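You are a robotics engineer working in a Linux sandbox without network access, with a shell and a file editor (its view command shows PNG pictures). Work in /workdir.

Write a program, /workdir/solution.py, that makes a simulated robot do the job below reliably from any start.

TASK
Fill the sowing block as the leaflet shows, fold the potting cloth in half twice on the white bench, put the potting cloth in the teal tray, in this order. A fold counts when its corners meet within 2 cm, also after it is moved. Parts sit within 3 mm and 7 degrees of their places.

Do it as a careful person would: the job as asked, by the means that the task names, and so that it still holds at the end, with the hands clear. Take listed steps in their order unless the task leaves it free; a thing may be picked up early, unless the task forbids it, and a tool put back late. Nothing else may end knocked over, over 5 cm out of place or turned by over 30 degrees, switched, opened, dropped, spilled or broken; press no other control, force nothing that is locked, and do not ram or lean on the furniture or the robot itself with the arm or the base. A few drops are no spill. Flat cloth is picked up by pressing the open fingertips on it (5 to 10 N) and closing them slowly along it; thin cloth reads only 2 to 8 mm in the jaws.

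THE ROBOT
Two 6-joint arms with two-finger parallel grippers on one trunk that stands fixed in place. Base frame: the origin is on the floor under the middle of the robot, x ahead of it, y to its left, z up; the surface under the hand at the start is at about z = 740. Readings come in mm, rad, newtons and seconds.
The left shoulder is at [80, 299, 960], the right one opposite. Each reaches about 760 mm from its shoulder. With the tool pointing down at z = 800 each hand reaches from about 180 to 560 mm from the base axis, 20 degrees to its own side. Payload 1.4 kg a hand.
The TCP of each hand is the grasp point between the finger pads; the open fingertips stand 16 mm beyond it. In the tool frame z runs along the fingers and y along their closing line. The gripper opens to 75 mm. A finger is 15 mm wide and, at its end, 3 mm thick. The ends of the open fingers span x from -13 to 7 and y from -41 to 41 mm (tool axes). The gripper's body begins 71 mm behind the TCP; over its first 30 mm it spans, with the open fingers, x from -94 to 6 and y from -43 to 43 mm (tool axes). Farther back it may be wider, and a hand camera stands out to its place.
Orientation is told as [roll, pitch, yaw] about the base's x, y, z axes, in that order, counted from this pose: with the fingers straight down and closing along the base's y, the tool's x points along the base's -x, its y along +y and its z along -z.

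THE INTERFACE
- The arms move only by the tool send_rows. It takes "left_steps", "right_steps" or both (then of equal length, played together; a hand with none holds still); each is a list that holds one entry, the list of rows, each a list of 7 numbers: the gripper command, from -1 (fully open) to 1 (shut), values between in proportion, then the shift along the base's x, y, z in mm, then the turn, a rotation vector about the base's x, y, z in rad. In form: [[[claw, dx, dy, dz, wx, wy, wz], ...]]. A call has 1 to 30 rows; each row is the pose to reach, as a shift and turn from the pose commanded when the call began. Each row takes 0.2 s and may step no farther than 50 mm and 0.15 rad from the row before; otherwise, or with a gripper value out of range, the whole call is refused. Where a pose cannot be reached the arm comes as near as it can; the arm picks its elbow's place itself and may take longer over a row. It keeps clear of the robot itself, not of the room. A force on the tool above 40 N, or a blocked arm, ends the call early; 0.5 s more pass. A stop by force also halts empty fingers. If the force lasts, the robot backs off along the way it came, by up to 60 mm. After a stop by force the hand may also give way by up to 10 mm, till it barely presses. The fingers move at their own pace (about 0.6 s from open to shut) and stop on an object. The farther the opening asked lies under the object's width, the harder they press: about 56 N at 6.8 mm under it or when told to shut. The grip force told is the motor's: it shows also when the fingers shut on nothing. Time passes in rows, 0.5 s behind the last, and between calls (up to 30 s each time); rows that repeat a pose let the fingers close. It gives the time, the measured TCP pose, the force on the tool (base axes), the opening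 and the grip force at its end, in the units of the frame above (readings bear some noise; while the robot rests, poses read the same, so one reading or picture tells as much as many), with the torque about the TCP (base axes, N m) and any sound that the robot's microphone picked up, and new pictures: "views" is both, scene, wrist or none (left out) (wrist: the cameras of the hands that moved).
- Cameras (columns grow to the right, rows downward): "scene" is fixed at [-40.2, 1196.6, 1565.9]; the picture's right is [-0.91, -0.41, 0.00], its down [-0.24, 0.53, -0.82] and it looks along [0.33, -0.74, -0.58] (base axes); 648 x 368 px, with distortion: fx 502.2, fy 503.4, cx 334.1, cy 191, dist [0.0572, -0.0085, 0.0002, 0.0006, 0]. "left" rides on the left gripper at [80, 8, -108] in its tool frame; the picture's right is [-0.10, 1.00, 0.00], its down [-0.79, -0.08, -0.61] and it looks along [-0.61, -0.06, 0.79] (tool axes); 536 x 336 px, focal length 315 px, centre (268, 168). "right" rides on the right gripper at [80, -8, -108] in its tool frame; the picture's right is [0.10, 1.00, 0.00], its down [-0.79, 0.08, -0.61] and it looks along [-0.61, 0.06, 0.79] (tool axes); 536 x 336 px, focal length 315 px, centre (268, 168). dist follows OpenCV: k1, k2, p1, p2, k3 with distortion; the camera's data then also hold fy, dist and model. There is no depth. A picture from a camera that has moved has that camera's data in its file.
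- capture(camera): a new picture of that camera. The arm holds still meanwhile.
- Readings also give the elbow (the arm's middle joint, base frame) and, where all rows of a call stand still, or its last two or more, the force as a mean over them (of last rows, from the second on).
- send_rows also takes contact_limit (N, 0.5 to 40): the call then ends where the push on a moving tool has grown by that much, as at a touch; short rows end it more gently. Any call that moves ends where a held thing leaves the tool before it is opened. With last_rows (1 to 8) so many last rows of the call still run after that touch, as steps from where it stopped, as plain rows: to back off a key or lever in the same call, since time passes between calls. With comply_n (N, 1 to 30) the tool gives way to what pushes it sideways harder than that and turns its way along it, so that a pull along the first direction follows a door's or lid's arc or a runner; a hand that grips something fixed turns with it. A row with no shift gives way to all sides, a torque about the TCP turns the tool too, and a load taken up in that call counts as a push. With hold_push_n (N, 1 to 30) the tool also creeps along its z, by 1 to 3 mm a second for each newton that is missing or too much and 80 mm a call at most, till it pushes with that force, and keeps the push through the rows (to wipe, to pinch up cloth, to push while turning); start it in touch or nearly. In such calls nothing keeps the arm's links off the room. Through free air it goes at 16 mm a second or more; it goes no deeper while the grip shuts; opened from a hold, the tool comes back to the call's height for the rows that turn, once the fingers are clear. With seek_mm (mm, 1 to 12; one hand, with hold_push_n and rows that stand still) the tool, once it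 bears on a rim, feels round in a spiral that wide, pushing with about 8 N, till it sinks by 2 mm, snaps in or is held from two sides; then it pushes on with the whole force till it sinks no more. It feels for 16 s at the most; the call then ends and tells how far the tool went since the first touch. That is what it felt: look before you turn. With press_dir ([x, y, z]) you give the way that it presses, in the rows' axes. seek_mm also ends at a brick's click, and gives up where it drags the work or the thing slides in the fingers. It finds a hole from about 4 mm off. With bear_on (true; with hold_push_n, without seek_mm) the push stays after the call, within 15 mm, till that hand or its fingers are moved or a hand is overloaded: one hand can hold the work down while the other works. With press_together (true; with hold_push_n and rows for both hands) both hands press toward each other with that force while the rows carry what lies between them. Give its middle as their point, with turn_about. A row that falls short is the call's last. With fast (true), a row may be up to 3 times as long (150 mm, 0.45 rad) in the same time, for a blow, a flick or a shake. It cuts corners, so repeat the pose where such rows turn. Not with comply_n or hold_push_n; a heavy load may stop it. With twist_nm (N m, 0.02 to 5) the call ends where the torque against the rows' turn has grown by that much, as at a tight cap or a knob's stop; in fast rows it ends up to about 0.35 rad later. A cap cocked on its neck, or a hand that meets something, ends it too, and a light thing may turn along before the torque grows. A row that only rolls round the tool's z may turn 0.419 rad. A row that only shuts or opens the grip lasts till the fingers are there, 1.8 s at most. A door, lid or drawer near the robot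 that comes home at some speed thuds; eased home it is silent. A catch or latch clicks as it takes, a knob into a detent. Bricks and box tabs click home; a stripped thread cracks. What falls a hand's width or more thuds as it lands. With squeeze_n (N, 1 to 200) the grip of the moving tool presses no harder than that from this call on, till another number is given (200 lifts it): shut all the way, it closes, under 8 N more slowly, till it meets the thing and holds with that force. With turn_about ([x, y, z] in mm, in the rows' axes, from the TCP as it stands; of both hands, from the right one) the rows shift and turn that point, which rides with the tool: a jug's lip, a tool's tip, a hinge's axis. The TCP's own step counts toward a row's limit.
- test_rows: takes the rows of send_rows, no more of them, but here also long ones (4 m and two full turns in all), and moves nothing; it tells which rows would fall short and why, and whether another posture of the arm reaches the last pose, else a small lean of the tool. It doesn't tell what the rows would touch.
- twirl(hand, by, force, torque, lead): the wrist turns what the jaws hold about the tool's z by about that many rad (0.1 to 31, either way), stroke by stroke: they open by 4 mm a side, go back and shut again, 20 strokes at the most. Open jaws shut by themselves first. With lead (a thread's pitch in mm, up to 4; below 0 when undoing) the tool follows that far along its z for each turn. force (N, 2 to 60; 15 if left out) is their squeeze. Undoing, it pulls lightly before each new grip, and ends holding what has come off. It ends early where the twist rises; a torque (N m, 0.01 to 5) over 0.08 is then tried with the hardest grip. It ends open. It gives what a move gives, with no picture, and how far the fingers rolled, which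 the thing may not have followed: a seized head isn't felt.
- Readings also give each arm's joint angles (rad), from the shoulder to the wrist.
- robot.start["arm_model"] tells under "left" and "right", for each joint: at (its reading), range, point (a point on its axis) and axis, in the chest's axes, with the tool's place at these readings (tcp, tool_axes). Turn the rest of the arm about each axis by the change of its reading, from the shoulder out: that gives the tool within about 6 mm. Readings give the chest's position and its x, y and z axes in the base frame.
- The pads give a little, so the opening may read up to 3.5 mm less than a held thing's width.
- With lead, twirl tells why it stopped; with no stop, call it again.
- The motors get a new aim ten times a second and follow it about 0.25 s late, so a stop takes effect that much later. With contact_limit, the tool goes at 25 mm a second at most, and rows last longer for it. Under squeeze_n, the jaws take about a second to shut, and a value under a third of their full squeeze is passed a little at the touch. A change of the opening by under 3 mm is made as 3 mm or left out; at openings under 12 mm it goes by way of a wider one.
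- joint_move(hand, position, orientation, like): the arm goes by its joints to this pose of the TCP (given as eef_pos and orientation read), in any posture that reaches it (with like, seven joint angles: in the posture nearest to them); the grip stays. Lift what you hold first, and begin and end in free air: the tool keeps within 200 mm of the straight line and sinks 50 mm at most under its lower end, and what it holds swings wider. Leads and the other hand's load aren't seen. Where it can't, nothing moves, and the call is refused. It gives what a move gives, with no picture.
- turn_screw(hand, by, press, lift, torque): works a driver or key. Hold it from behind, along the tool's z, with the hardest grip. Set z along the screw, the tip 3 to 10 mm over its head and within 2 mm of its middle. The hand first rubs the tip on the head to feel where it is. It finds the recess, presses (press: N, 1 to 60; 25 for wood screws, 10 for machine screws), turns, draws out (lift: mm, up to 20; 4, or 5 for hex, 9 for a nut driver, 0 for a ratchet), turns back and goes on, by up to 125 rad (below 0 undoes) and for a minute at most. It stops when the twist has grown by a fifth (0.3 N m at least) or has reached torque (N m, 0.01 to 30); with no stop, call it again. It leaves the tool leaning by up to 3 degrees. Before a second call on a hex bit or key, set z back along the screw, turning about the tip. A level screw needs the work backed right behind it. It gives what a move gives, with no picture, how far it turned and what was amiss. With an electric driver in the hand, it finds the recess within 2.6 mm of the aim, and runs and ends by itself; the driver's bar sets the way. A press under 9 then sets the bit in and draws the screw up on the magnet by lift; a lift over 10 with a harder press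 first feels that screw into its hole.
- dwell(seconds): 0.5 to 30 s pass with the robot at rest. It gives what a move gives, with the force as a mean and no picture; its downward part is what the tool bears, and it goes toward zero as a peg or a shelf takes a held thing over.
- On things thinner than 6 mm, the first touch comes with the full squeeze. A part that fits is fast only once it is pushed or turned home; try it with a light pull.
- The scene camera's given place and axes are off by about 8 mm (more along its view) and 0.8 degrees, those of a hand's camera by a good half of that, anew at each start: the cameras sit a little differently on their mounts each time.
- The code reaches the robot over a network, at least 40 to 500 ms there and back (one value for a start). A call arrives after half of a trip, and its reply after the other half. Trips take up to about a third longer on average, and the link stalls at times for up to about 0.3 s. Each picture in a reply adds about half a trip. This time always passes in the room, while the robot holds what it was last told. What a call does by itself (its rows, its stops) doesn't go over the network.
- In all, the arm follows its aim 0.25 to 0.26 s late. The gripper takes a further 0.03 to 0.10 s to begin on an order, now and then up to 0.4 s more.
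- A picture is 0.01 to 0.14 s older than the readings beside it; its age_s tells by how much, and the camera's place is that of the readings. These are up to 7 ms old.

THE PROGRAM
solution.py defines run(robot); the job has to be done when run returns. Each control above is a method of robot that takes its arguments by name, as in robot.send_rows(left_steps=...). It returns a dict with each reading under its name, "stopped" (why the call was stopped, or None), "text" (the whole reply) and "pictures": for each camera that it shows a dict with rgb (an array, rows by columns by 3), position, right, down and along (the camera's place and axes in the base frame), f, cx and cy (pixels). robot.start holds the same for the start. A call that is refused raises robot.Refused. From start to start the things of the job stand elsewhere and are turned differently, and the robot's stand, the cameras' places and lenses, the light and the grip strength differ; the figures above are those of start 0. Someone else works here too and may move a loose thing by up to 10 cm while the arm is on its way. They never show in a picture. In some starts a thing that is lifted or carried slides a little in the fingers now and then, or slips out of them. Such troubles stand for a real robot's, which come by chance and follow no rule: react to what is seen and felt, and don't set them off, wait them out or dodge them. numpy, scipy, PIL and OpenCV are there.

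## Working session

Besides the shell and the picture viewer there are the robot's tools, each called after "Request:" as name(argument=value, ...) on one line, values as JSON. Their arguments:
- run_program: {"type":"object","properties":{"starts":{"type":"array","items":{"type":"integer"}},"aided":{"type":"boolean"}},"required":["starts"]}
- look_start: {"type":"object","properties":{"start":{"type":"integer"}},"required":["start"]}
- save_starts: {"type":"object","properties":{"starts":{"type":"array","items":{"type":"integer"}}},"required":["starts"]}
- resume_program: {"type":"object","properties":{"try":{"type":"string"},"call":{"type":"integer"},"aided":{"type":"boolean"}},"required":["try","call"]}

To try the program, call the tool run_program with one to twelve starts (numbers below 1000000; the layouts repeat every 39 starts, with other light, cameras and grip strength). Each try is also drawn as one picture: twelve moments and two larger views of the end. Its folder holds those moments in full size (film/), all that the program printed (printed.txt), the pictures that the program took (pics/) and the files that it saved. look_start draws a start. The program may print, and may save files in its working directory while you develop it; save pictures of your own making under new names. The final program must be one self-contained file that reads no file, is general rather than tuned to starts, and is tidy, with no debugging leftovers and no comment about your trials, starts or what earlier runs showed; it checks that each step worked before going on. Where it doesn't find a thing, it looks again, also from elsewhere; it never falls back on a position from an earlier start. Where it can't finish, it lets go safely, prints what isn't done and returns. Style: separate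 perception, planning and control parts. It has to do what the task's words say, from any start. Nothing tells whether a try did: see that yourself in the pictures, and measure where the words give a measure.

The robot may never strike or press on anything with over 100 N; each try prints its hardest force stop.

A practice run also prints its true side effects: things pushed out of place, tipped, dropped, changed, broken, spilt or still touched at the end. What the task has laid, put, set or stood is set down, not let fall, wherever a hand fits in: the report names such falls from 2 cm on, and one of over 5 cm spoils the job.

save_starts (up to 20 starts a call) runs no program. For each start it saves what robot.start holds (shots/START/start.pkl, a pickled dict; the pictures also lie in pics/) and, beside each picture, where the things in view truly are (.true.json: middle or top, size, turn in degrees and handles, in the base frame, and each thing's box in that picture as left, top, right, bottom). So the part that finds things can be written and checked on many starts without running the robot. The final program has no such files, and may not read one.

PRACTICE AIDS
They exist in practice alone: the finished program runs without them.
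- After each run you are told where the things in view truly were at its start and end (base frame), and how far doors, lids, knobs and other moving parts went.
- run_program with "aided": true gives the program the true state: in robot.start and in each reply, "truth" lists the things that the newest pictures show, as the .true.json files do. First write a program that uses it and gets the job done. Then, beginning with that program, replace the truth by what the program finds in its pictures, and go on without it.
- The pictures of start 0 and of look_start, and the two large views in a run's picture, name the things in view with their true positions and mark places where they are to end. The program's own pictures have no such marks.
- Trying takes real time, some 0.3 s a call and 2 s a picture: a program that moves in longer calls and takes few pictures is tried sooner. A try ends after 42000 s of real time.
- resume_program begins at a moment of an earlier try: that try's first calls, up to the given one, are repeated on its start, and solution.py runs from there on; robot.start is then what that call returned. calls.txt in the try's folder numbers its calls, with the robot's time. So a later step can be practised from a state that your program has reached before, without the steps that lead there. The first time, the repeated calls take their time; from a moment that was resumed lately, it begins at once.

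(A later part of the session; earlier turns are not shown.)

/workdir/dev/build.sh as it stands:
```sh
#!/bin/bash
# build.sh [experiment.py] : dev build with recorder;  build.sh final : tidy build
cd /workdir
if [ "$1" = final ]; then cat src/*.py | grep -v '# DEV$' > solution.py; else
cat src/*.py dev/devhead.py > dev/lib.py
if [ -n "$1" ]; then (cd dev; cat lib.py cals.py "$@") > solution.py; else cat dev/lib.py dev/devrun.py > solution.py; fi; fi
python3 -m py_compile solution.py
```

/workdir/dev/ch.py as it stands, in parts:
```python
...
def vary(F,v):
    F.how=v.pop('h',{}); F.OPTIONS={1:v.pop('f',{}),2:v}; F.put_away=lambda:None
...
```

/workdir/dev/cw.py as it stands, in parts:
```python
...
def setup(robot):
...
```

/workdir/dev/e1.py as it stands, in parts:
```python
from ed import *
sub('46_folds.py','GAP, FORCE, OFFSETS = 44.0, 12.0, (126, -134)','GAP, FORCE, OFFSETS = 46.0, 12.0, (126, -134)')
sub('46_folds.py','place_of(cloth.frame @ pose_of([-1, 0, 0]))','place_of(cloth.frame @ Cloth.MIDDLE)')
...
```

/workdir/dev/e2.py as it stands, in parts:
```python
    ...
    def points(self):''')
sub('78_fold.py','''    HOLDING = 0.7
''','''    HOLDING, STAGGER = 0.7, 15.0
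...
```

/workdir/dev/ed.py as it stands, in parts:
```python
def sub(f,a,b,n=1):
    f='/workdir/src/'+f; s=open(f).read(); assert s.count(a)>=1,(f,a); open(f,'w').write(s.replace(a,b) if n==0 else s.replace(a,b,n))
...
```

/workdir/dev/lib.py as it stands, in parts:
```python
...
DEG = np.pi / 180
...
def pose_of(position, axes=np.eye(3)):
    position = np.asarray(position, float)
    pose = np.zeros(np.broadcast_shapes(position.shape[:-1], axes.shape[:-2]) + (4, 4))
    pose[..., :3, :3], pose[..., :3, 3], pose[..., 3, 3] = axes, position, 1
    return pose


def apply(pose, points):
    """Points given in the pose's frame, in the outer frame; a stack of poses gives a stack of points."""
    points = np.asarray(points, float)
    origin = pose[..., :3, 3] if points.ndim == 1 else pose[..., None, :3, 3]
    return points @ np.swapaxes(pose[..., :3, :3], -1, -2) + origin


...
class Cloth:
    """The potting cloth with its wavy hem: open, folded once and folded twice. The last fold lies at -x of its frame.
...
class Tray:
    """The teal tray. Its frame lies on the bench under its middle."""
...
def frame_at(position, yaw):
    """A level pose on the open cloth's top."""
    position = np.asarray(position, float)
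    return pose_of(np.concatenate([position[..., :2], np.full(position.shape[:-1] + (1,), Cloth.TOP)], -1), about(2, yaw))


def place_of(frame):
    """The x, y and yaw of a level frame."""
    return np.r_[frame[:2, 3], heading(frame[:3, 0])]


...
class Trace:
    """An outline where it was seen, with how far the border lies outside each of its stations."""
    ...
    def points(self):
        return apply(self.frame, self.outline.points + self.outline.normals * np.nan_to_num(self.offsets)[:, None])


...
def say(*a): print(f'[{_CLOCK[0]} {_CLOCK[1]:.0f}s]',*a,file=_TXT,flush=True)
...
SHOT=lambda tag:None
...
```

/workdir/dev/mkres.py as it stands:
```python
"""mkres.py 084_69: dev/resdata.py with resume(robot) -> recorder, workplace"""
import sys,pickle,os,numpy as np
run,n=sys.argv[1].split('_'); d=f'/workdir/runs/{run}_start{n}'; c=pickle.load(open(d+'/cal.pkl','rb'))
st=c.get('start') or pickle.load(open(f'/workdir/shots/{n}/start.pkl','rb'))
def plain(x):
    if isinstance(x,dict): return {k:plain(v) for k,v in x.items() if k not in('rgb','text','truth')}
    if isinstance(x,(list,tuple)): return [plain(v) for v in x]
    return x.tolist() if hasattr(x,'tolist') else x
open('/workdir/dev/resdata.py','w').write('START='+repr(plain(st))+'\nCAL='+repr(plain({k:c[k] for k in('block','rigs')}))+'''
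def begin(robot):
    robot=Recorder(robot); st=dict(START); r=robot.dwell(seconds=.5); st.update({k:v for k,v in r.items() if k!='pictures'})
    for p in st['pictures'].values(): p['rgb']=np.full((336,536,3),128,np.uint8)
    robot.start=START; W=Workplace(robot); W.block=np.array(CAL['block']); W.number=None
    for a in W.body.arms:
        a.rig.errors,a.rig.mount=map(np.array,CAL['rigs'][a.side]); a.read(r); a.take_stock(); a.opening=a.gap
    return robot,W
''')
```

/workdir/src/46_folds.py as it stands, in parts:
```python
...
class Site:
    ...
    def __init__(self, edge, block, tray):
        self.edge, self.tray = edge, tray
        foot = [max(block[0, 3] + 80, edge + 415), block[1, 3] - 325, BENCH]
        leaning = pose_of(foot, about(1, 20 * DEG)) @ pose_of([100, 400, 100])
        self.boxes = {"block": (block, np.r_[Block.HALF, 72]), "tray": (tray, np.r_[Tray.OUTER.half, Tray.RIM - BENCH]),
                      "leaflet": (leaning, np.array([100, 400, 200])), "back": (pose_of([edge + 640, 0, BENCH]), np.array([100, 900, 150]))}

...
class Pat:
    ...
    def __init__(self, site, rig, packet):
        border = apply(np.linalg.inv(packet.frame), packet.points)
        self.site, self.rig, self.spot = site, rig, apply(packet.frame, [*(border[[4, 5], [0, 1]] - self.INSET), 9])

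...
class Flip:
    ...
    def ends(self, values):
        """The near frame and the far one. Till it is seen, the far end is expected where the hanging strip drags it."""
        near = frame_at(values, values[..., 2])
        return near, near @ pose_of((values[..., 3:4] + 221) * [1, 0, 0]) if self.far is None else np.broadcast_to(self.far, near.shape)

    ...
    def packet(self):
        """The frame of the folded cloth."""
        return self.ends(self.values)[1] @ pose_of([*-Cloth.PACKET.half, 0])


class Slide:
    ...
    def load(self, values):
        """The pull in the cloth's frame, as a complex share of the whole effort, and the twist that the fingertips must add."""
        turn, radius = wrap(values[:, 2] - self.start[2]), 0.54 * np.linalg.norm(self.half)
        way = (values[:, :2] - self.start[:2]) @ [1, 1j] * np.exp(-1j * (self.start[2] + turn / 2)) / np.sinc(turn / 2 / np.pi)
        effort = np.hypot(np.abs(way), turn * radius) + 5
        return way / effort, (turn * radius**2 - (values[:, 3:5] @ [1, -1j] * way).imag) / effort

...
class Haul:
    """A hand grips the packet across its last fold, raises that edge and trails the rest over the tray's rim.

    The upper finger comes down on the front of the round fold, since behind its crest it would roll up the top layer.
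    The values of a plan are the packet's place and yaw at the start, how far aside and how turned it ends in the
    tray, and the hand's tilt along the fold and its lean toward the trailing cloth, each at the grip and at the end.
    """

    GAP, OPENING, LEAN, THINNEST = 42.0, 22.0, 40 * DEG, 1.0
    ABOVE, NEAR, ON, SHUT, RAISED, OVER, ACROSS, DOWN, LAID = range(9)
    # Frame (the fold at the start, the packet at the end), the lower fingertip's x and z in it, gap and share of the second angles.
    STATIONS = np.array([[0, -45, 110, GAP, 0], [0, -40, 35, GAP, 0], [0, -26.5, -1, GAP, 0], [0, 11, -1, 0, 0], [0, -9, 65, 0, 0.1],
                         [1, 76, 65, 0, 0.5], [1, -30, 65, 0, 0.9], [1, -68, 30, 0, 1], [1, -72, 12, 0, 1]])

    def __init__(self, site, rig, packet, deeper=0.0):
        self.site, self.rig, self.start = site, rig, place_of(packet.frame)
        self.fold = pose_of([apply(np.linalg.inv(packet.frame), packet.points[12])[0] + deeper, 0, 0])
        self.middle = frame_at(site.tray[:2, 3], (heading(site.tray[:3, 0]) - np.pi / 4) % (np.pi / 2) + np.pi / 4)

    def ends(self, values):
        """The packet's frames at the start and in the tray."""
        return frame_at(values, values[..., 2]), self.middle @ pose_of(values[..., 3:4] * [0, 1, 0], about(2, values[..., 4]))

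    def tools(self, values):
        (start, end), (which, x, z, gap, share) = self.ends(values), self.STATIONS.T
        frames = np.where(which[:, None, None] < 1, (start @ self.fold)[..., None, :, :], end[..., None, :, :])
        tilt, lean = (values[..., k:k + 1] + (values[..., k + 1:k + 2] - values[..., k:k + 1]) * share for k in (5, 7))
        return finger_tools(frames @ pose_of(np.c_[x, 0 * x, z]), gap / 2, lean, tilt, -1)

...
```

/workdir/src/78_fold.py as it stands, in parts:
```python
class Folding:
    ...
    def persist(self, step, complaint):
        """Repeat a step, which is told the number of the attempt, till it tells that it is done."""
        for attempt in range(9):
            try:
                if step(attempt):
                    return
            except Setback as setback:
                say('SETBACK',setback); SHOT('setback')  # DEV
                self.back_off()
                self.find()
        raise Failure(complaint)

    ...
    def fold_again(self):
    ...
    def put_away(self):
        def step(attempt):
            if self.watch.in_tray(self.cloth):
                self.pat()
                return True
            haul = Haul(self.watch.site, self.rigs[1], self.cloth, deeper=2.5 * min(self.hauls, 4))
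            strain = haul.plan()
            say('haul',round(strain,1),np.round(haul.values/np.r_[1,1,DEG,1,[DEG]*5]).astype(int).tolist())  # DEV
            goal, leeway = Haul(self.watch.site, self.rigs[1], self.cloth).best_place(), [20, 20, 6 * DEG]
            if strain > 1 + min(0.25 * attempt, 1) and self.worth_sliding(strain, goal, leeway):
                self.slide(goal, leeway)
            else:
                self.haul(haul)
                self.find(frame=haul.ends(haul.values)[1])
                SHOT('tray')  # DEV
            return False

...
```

View /workdir/view/a.png

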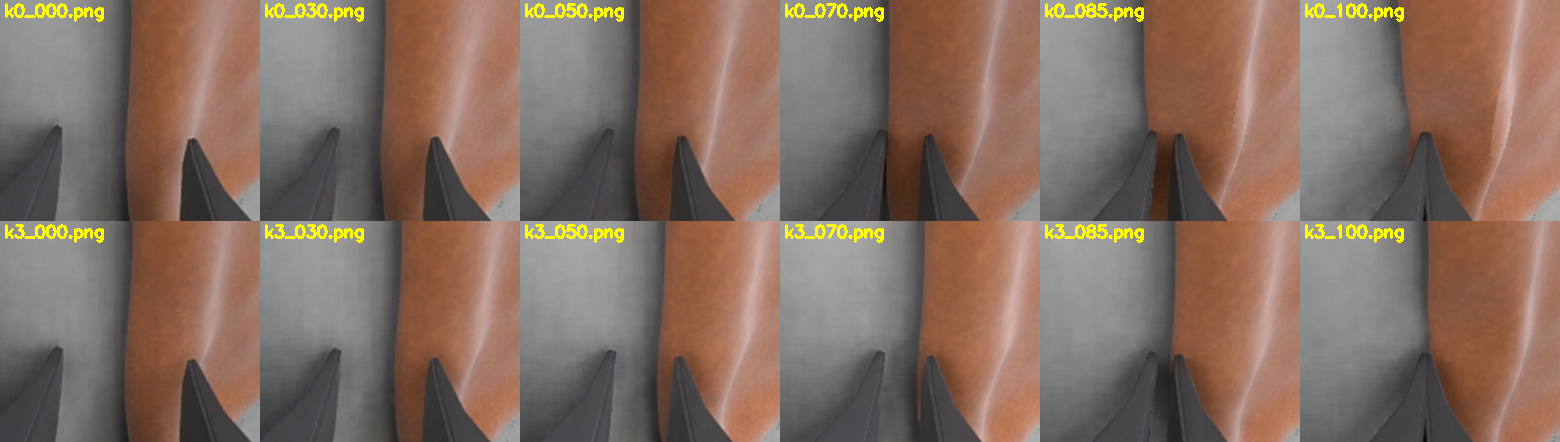

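```bash
cd /workdir/dev; cat > /tmp/e.py <<'E'
from ed import *
f='46_folds.py'
sub(f,'''    def __init__(self, site, rig, packet, deeper=0.0):
        self.site, self.rig, self.start = site, rig, place_of(packet.frame)
        self.fold = pose_of([apply(np.linalg.inv(packet.frame), packet.points[12])[0] + deeper, 0, 0])
''','''    def __init__(self, site, rig, packet, misses=0):
        self.site, self.rig, self.start = site, rig, place_of(packet.frame)
        self.fold = pose_of([apply(np.linalg.inv(packet.frame), packet.points[12])[0], 0, 0])
        self.stations = self.STATIONS.copy()
        self.stations[[self.ON, self.SHUT], 1] += np.minimum(misses * np.array([7, 2.5]), [28, 5])
        self.stations[self.SHUT, 2] -= 2 * min(misses, 1)
''')
sub(f,'''self.ends(values), self.STATIONS.T
        frames = np.where(which[:, None, None] < 1''','''self.ends(values), self.stations.T
        frames = np.where(which[:, None, None] < 1''')
sub(f,'''since behind its crest it would roll up the top layer.
''','''since behind its crest it would roll up the top layer.
    A fold that slopes like a ramp escapes this grip, so with each miss that finger starts farther back.
''')
sub('78_fold.py','deeper=2.5 * min(self.hauls, 4))','self.hauls)')
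sub('78_fold.py','for attempt in range(9):','for attempt in range(11):')
E
PYTHONPATH=. python3 /tmp/e.py; cat > p1.py <<'E'
def run(robot):
    F=setup(robot); T=F.robot.T; F.workplace.places={}; L,R=F.arms; B=F.body
    F.watch.edge=EDGE; F.watch.tray=Trace(Tray.OUTER,frame_at(TRAY,TRAY[2]*DEG),np.zeros(20))
    F.cloth=Trace(KIND,frame_at(AT,AT[2]*DEG),np.array(OFFS)); vary(F)
    try:
        if KIND is Cloth.STRIP: F.fold_again()
        if REST: F.put_away()
    except Exception: say('RESULT FAILED',traceback.format_exc()[-300:]); SHOT('end')
E
cat > mkat.py <<'E'
"""mkat.py 096_126 call: state of the cloth at that call -> atdata.py"""
import sys,re,pickle
run,n=sys.argv[1].split('_'); call=int(sys.argv[2])
log=''.join(l for l in open(f'/workdir/runs/{run}_start{n}/log.txt') if re.match(r'\[\d+ ',l) and int(l[1:].split()[0])<=call+1 and ('SHOT' not in l))
g=lambda w:[float(x) for x in re.findall(rf'search {w} \(array\(\[(.*?)\]',log)[-1].split(',')]
k,o=re.findall(r'OFFS (\w) (.*)',log)[-1]
open('atdata.py','w').write(f"EDGE={max(160,pickle.load(open('layouts.pkl','rb'))[int(n)%39]['edge'])}; TRAY={g('teal tray')}; AT={g('potting cloth')}; KIND=Cloth.{dict(S='STRIP',P='PACKET',O='OPEN')[k]}; OFFS=[{','.join('np.nan' if x=='-' else x+'.' for x in o.replace('|','').split())}]\nREST=True\ndef vary(F): pass\n")
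E
python3 mkat.py 096_126 655; echo "def vary(F): F.hauls=1; F.worth_sliding=lambda *a:False" >> atdata.py; ./build.sh resdata.py atdata.py cw.py p1.py
```

```text
(no output)
```

Request:
resume_program(try="096_start126", call=655, aided=true)

```text
start 126: the program ran to its end; ended at 1160 s after 68 calls; force stops 0; side effects: none; picture: runs/098_start126/film.png
truly, at the start (base frame, mm): sowing block middle [547.0, 344.0, 754.0], turned -95.0 degrees; red seed tube middle [270.0, 399.0, 769.0], turned 59.0 degrees; yellow seed tube middle [400.0, 237.0, 769.0], turned -167.0 degrees; blue seed tube middle [370.0, 554.0, 769.0], turned 72.0 degrees; green seed tube middle [442.0, 418.0, 769.0], turned 109.0 degrees; purple seed tube middle [268.0, 345.0, 769.0], turned 173.0 degrees; soil tamper middle [294.0, 558.0, 775.0], turned 22.0 degrees; dust blower middle [334.0, 437.0, 782.0], turned -42.0 degrees; leaf brush middle [276.0, 454.0, 781.0], turned 166.0 degrees; dropper bottle middle [314.0, 255.0, 780.0], turned -116.0 degrees; seedling dibber middle [226.0, 280.0, 784.0], turned 82.0 degrees; potting cloth middle [415.0, 16.0, 741.0], its own corners [[238.0, 183.0, 742.0], [241.0, -141.0, 741.0], [584.0, -144.0, 741.0], [581.0, 180.0, 741.0]], 100% lying open; white bench top [498.0, 50.0, 740.0], turned -90.0 degrees; teal tray top [490.0, -358.0, 744.0], turned -101.0 degrees
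truly, at the end (base frame, mm): sowing block middle [547.0, 344.0, 754.0], turned -95.0 degrees; red seed tube middle [586.0, 444.0, 779.0], turned 9.0 degrees; yellow seed tube middle [582.0, 394.0, 779.0], turned -117.0 degrees; blue seed tube middle [577.0, 343.0, 779.0], turned 37.0 degrees; green seed tube middle [573.0, 291.0, 779.0], turned 91.0 degrees; purple seed tube middle [569.0, 240.0, 779.0], turned 104.0 degrees; soil tamper middle [525.0, 450.0, 785.0], turned 1.0 degrees; dust blower middle [522.0, 399.0, 792.0], turned -47.0 degrees; leaf brush middle [518.0, 347.0, 791.0], turned -145.0 degrees; dropper bottle middle [514.0, 296.0, 790.0], turned -26.0 degrees; seedling dibber middle [508.0, 246.0, 794.0], turned 142.0 degrees; potting cloth middle [487.0, -359.0, 749.0], its own corners [[414.0, -267.0, 756.0], [419.0, -280.0, 745.0], [415.0, -277.0, 746.0], [422.0, -266.0, 755.0]], 26% lying open; teal tray top [490.0, -358.0, 744.0], turned -101.0 degrees; teal tray middle [490.0, -358.0, 752.0], turned -101.0 degrees; potted blunt-leaved haworthia middle [778.0, -290.0, 778.0], turned -95.0 degrees; potted olive haworthia middle [763.0, -385.0, 787.0], turned -88.0 degrees
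```

```bash
cd /workdir/dev; cat > lg.sh <<'E'
#!/bin/bash
for f in /workdir/runs/$1*/log.txt; do echo $f; grep -v "settle\|search\|unmoved\|OFFS\|far end\|\] end" $f | cut -c1-${2:-130}; done
E
./lg.sh 098
```

```text
/workdir/runs/098_start126/log.txt
[10 1081s] haul 0.8 [524, -95, 78, 2, 3, 7, 6, 39, 21]
[23 1096s] SHOT beak 21 457,-1,9 456,-22,1 451,-21,3 463,1,9 top 32 g 29.8 42.9
[29 1102s] SHOT gripped 27 457,0,9 456,-21,1 452,-20,3 463,1,9 top 32 g 29.8 5.7
[35 1111s] SHOT in 33 415,-269,18 419,-280,5 415,-277,7 421,-268,18 top 37 g 29.8 5.5
[48 1132s] SHOT tray 48 415,-269,18 419,-280,5 415,-277,7 421,-268,18 top 36 g 29.8 0.0
[48 1132s] RESULT P tray 18 at 488 -361 80 | 78,88 68,82 70,86 80,82
[68 1160s] SHOT patted 68 414,-267,16 419,-280,5 415,-277,6 422,-266,15 top 36 g 29.8 6.1
```

```bash
cd /workdir/dev; python3 mkres.py 096_151; python3 mkat.py 096_151 604; echo "def vary(F): F.hauls=1; F.worth_sliding=lambda *a:False" >> atdata.py; ./build.sh resdata.py atdata.py cw.py p1.py
```

```text
(no output)
```

Request:
resume_program(try="096_start151", call=604, aided=true)

```text
start 151: the program ran to its end; ended at 1153 s after 65 calls; force stops 0; side effects: none; picture: runs/099_start151/film.png
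truly, at the start (base frame, mm): sowing block middle [552.0, 298.0, 754.0], turned -108.0 degrees; red seed tube middle [350.0, 113.0, 769.0], turned -55.0 degrees; yellow seed tube middle [346.0, 356.0, 769.0], turned 138.0 degrees; blue seed tube middle [270.0, 115.0, 769.0], turned 20.0 degrees; green seed tube middle [519.0, 120.0, 769.0], turned 120.0 degrees; purple seed tube middle [293.0, 182.0, 769.0], turned 92.0 degrees; soil tamper middle [260.0, 336.0, 775.0], turned 61.0 degrees; dust blower middle [286.0, 239.0, 782.0], turned 53.0 degrees; leaf brush middle [413.0, 127.0, 781.0], turned -17.0 degrees; dropper bottle middle [404.0, 401.0, 780.0], turned 161.0 degrees; seedling dibber middle [260.0, 394.0, 784.0], turned -57.0 degrees; potting cloth middle [470.0, -95.0, 741.0], its own corners [[288.0, 67.0, 742.0], [300.0, -257.0, 741.0], [643.0, -250.0, 741.0], [630.0, 73.0, 741.0]], 100% lying open; white bench top [548.0, -50.0, 740.0], turned -90.0 degrees
truly, at the end (base frame, mm): sowing block middle [552.0, 298.0, 754.0], turned -108.0 degrees; red seed tube middle [613.0, 385.0, 779.0], turned -33.0 degrees; yellow seed tube middle [597.0, 338.0, 779.0], turned 151.0 degrees; blue seed tube middle [581.0, 288.0, 779.0], turned 90.0 degrees; soil tamper middle [556.0, 405.0, 785.0], turned -18.0 degrees; dust blower middle [539.0, 355.0, 792.0], turned 115.0 degrees; leaf brush middle [524.0, 308.0, 791.0], turned 80.0 degrees; dropper bottle middle [508.0, 258.0, 790.0], turned -151.0 degrees; potting cloth middle [494.0, -442.0, 749.0], its own corners [[400.0, -382.0, 758.0], [400.0, -389.0, 745.0], [398.0, -385.0, 747.0], [406.0, -380.0, 757.0]], 26% lying open; white bench top [548.0, -50.0, 740.0], turned -90.0 degrees; teal tray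 top [488.0, -444.0, 744.0], turned -73.0 degrees; teal tray middle [488.0, -444.0, 752.0], turned -73.0 degrees; black point tile middle [251.0, 856.0, 766.0], turned -90.0 degrees; potted olive haworthia middle [813.0, -485.0, 787.0], turned -88.0 degrees; potted blunt-leaved haworthia middle [828.0, -390.0, 778.0], turned -95.0 degrees
```

```bash
cd /workdir/dev; ./lg.sh 099; cat ../src/74_fill.py
```

```text
/workdir/runs/099_start151/log.txt
[9 1072s] haul 0.5 [416, -189, 97, 3, 1, 19, 26, 40, 13]
[19 1086s] SHOT beak 17 328,-125,14 326,-126,1 323,-124,3 333,-121,13 top 34 g 29.5 43.0
[25 1092s] SHOT gripped 23 327,-123,14 326,-124,1 323,-122,3 333,-119,13 top 36 g 29.5 3.5
[31 1101s] SHOT in 29 400,-385,22 400,-389,5 398,-385,7 406,-380,17 top 43 g 29.5 1.5
[45 1123s] SHOT tray 45 400,-385,21 400,-389,5 398,-385,7 406,-380,17 top 41 g 29.5 0.0
[45 1123s] RESULT P tray 16 at 495 -445 101 | 77,82 74,82 78,84 81,75
[65 1153s] SHOT patted 65 400,-382,18 400,-389,5 398,-385,7 406,-380,17 top 41 g 29.5 6.0


class Filling:
    """Puts the parts into the block with the left hand."""

    SQUEEZE = 35.0
    AIMS = (0.0, 2.5, -2.5)

    def __init__(self, workplace):
        self.workplace, self.body, self.arm = workplace, workplace.body, workplace.left
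        self.part = self.gripped = self.held = self.aside_from = None
        self.misses, self.shunned = 0, []

    def router(self, part, *ignored):
        return Router(self.arm.rig, self.workplace.obstacles(part, *ignored), part, self.shunned)

    def allows(self, way):
        return self.body.allows(self.arm, way.poses[::-1])

    def plan_take(self, part):
        """The part to take and the way to it: the wanted one, or else a neighbour that stands in the way."""
        places = self.workplace.places
        if part not in places:
            raise Failure(f"the {part.name} was not found")
        self.aside_from = None
        for way in filter(self.allows, self.router(part).takes(places[part])):
            return part, way
        self.aside_from = places[part][:3, 3]
        near = sorted(set(places) - {part}, key=lambda other: np.linalg.norm(places[other][:3, 3] - self.aside_from))[:3]
        for others in (*itertools.combinations(near, 1), *itertools.combinations(near, 2), near):
            if any(filter(self.allows, self.router(part, *others).takes(places[part]))):
                for other in others:
                    for way in filter(self.allows, self.router(other).takes(places[other], self.aside_from)):
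                        return other, way
        self.workplace.refuted[part].append(places[part])
        raise Failure(f"the hand cannot get at the {part.name}")

    def look_at(self, points, way):
        """A picture of the points from the top of a way, or from near it."""
        arm = self.arm
        gap = arm.gap if arm.load else way.gap
        joints = self.workplace.lookouts[arm].near(points, gap, arm.rig.joints_for(way.poses[-1]), arm.load)
        return self.workplace.look_from(arm, joints, gap)

    def descend(self, poses):
        self.body.travel(self.arm, self.arm.rig.joints_for(poses[-1]))
        self.body.follow(self.arm, poses[-2::-1], 14.0, rest=1)

    def withdraw(self, poses):
        """Go up a way from the present height on."""
        above = poses[poses[:, 2, 3] > self.arm.pose[2, 3] + 2]
        if len(above):
            self.body.follow(self.arm, above, 14.0, rest=1)

    def note_hold(self, part, held):
        self.part, self.held = part, held
        self.arm.load = [part.hull(held)] if part else []

    def take(self, part, way):
        body, arm, workplace = self.body, self.arm, self.workplace
        planned = workplace.places[part]
        say('take',part.name,way.poses[0][:3,3],'yaw',round(heading(-way.poses[0][:3,0])/DEG),'slant',round(way.slant/DEG),'room',round(way.room),'gap',way.gap)  # DEV

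        def poses_after(view):
            workplace.places[part] = workplace.refit_part(part, view)
            return shifted(way.poses, apply(workplace.places[part], part.grip * UP) - apply(planned, part.grip * UP))

        self.shunned.append(way.poses[0])
        poses = poses_after(self.look_at(part.hull(planned), way))
        try:
            self.descend(poses[3:])
            poses = poses_after(body.look(arm))
            body.follow(arm, poses[2::-1], 10.0, rest=1)
            body.settle(arm, poses[0], [0, 0, 0], 1.8, 3.0)
            gap = body.grip(arm, 0.0, self.SQUEEZE)
            if abs(gap - jaw_gap(part, part.grip) + 2) > 6:
                body.grip(arm, way.gap)
                workplace.refuted[part].append(planned)
                raise Failure(f"the fingers missed the {part.name}")
            self.gripped = centred(np.linalg.inv(arm.pose) @ workplace.places.pop(part), part.grip)
            say('  gap',gap,'held',self.gripped[:3,3])  # DEV
            self.note_hold(part, self.gripped)
            self.shunned.pop()
        finally:
            self.withdraw(poses)

    def check_hold(self, view):
        """Update how the part lies in the fingers; raises if it has left them. A black foot cannot be told from a hole behind it."""
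        part = self.part
        if view.gap < 8:
            self.note_hold(None, None)
            raise Failure(f"the {part.name} slipped out of the fingers")
        holes = [apply(self.workplace.block, mouth) for mouth in Block.mouths()]
        usable = view.free_of(holes if "black" in part.materials else [])
        self.note_hold(part, fit_held(view, usable, part, self.gripped, self.misses > 1))
        change = twist_between(self.gripped, self.held)
        if np.linalg.norm(change[:3]) > 3.5 or abs(change[4]) > 4 * DEG:
            self.gripped = self.held
        view.load = self.arm.load

    def put(self):
        body, arm, workplace, part = self.body, self.arm, self.workplace, self.part
        self.check_hold(body.look(arm))
        router = self.router(part)
        place, way = next((put for put in router.puts(self.held, self.aside_from) if self.allows(put[1])), (None, None))
        if way is None:
            raise Failure(f"there is no place for the {part.name}")
        in_hole = place is router.seat
        say('put',part.name,in_hole,way.poses[0][:3,3],'yaw',round(heading(-way.poses[0][:3,0])/DEG),'slant',round(way.slant/DEG),'room',round(way.room))  # DEV
        aim = self.AIMS[self.misses % len(self.AIMS)] * unit(way.poses[0, :3, 0] * [1, 1, 0])

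        def poses_after(view):
            self.check_hold(view)
            goal = shifted(seat_of(workplace.refit_block(view), part), aim) if in_hole else place
            return shifted(placing(way.poses[0], self.held, goal), way.poses[:, :3, 3] - way.poses[0, :3, 3])

        sought = apply(workplace.block, np.r_[Block.HOLES, Block.CORNERS]) if in_hole else part.hull(place)
        self.shunned.append(way.poses[0])
        poses = poses_after(self.look_at(sought, way))
        try:
            self.descend(poses[2:])
            poses = poses_after(body.look(arm))
            self.lower(poses, in_hole)
            body.grip(arm, way.gap)
            self.note_hold(None, None)
            self.misses = 0
            if in_hole:
                workplace.seated.append(part)
            else:
                workplace.places[part] = place
            self.withdraw(poses[:3])
            workplace.refit_part(part, body.look(arm))
            self.shunned.pop()
        finally:
            self.withdraw(poses)

    def lower(self, poses, in_hole):
        """Set the held part down the last stretch of a way; raises if it stays on the hole's rim."""
        body, arm, foot = self.body, self.arm, self.held[:3, 3]

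        def sinks(height, radius=0.0):
            goal = shifted(poses[0], height * UP)
            ring = shifted(goal, about(2, np.arange(9 if radius else 0) * np.pi / 4) @ [radius, 0, 0])
            body.follow(arm, [*ring, goal], 4.0, rest=1, touching=True)
            say('  down',height,radius,apply(arm.pose, foot) - apply(goal, foot),arm.force)  # DEV
            return apply(arm.pose, foot)[2] - apply(goal, foot)[2] < 8.5

        if in_hole:
            body.settle(arm, shifted(poses[2], -2 * UP), foot, 0.8, 4.0)
        entered = not in_hole or any(sinks(6, radius) for radius in (0, 2.5, 5))
        if not (entered and sinks(-3)) and in_hole:
            self.misses += 1
            raise Failure(f"the {self.part.name} does not go into its hole")

    def review(self):
        """Find anew where everything is."""
        views = self.workplace.check_seated()
        self.workplace.look_for_parts(views, fallen=True, held=self.part)

    def back_off(self):
        """Stand a part that is still held on a free spot of the bench."""
        body, arm = self.body, self.arm
        if self.part is None:
            return
        try:
            self.aside_from = self.workplace.block[:3, 3]
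            self.put()
        except Failure:
            if self.part is not None:
                spot = free_spots(self.workplace.obstacles(), arm.rig)[0][:3, 3]
                tool = tool_pose(spot, heading(spot - arm.kinematics.base))
                low = shifted(tool, (BENCH - min(apply(tool, arm.load[0])[:, 2].min(), BENCH - Hand.TIP)) * UP)
                self.descend([low, shifted(low, 115 * UP)])
                body.grip(arm, Hand.OPEN)
                self.note_hold(None, None)
                self.withdraw(shifted(low, [115 * UP]))

    def run(self):
        """Seat the parts in the leaflet's order, and go over them again at the end."""
        workplace, troubles = self.workplace, 0
        workplace.look_for_parts(workplace.survey())
        for _ in range(40):
            wanted = [part for part in PARTS if part not in workplace.seated]
            if not wanted:
                self.review()
                if len(workplace.seated) == len(PARTS):
                    return
                continue
            try:
                misses = self.misses
                if self.part is None:
                    self.take(*self.plan_take(wanted[0]))
                self.put()
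            except Failure as trouble:
                say('TROUBLE',trouble)  # DEV
                troubles += 1
                if troubles > 12:
                    raise
                if self.misses == misses:
                    self.review()
        raise Failure("the block does not get full")
```

```bash
cd /workdir/dev; ./build.sh y1.py; df -h /workdir | tail -1; du -sh ../runs | tail -1
```

```text
/dev/vda        252G  9.8G   72G  12% /
8.0G	../runs
```

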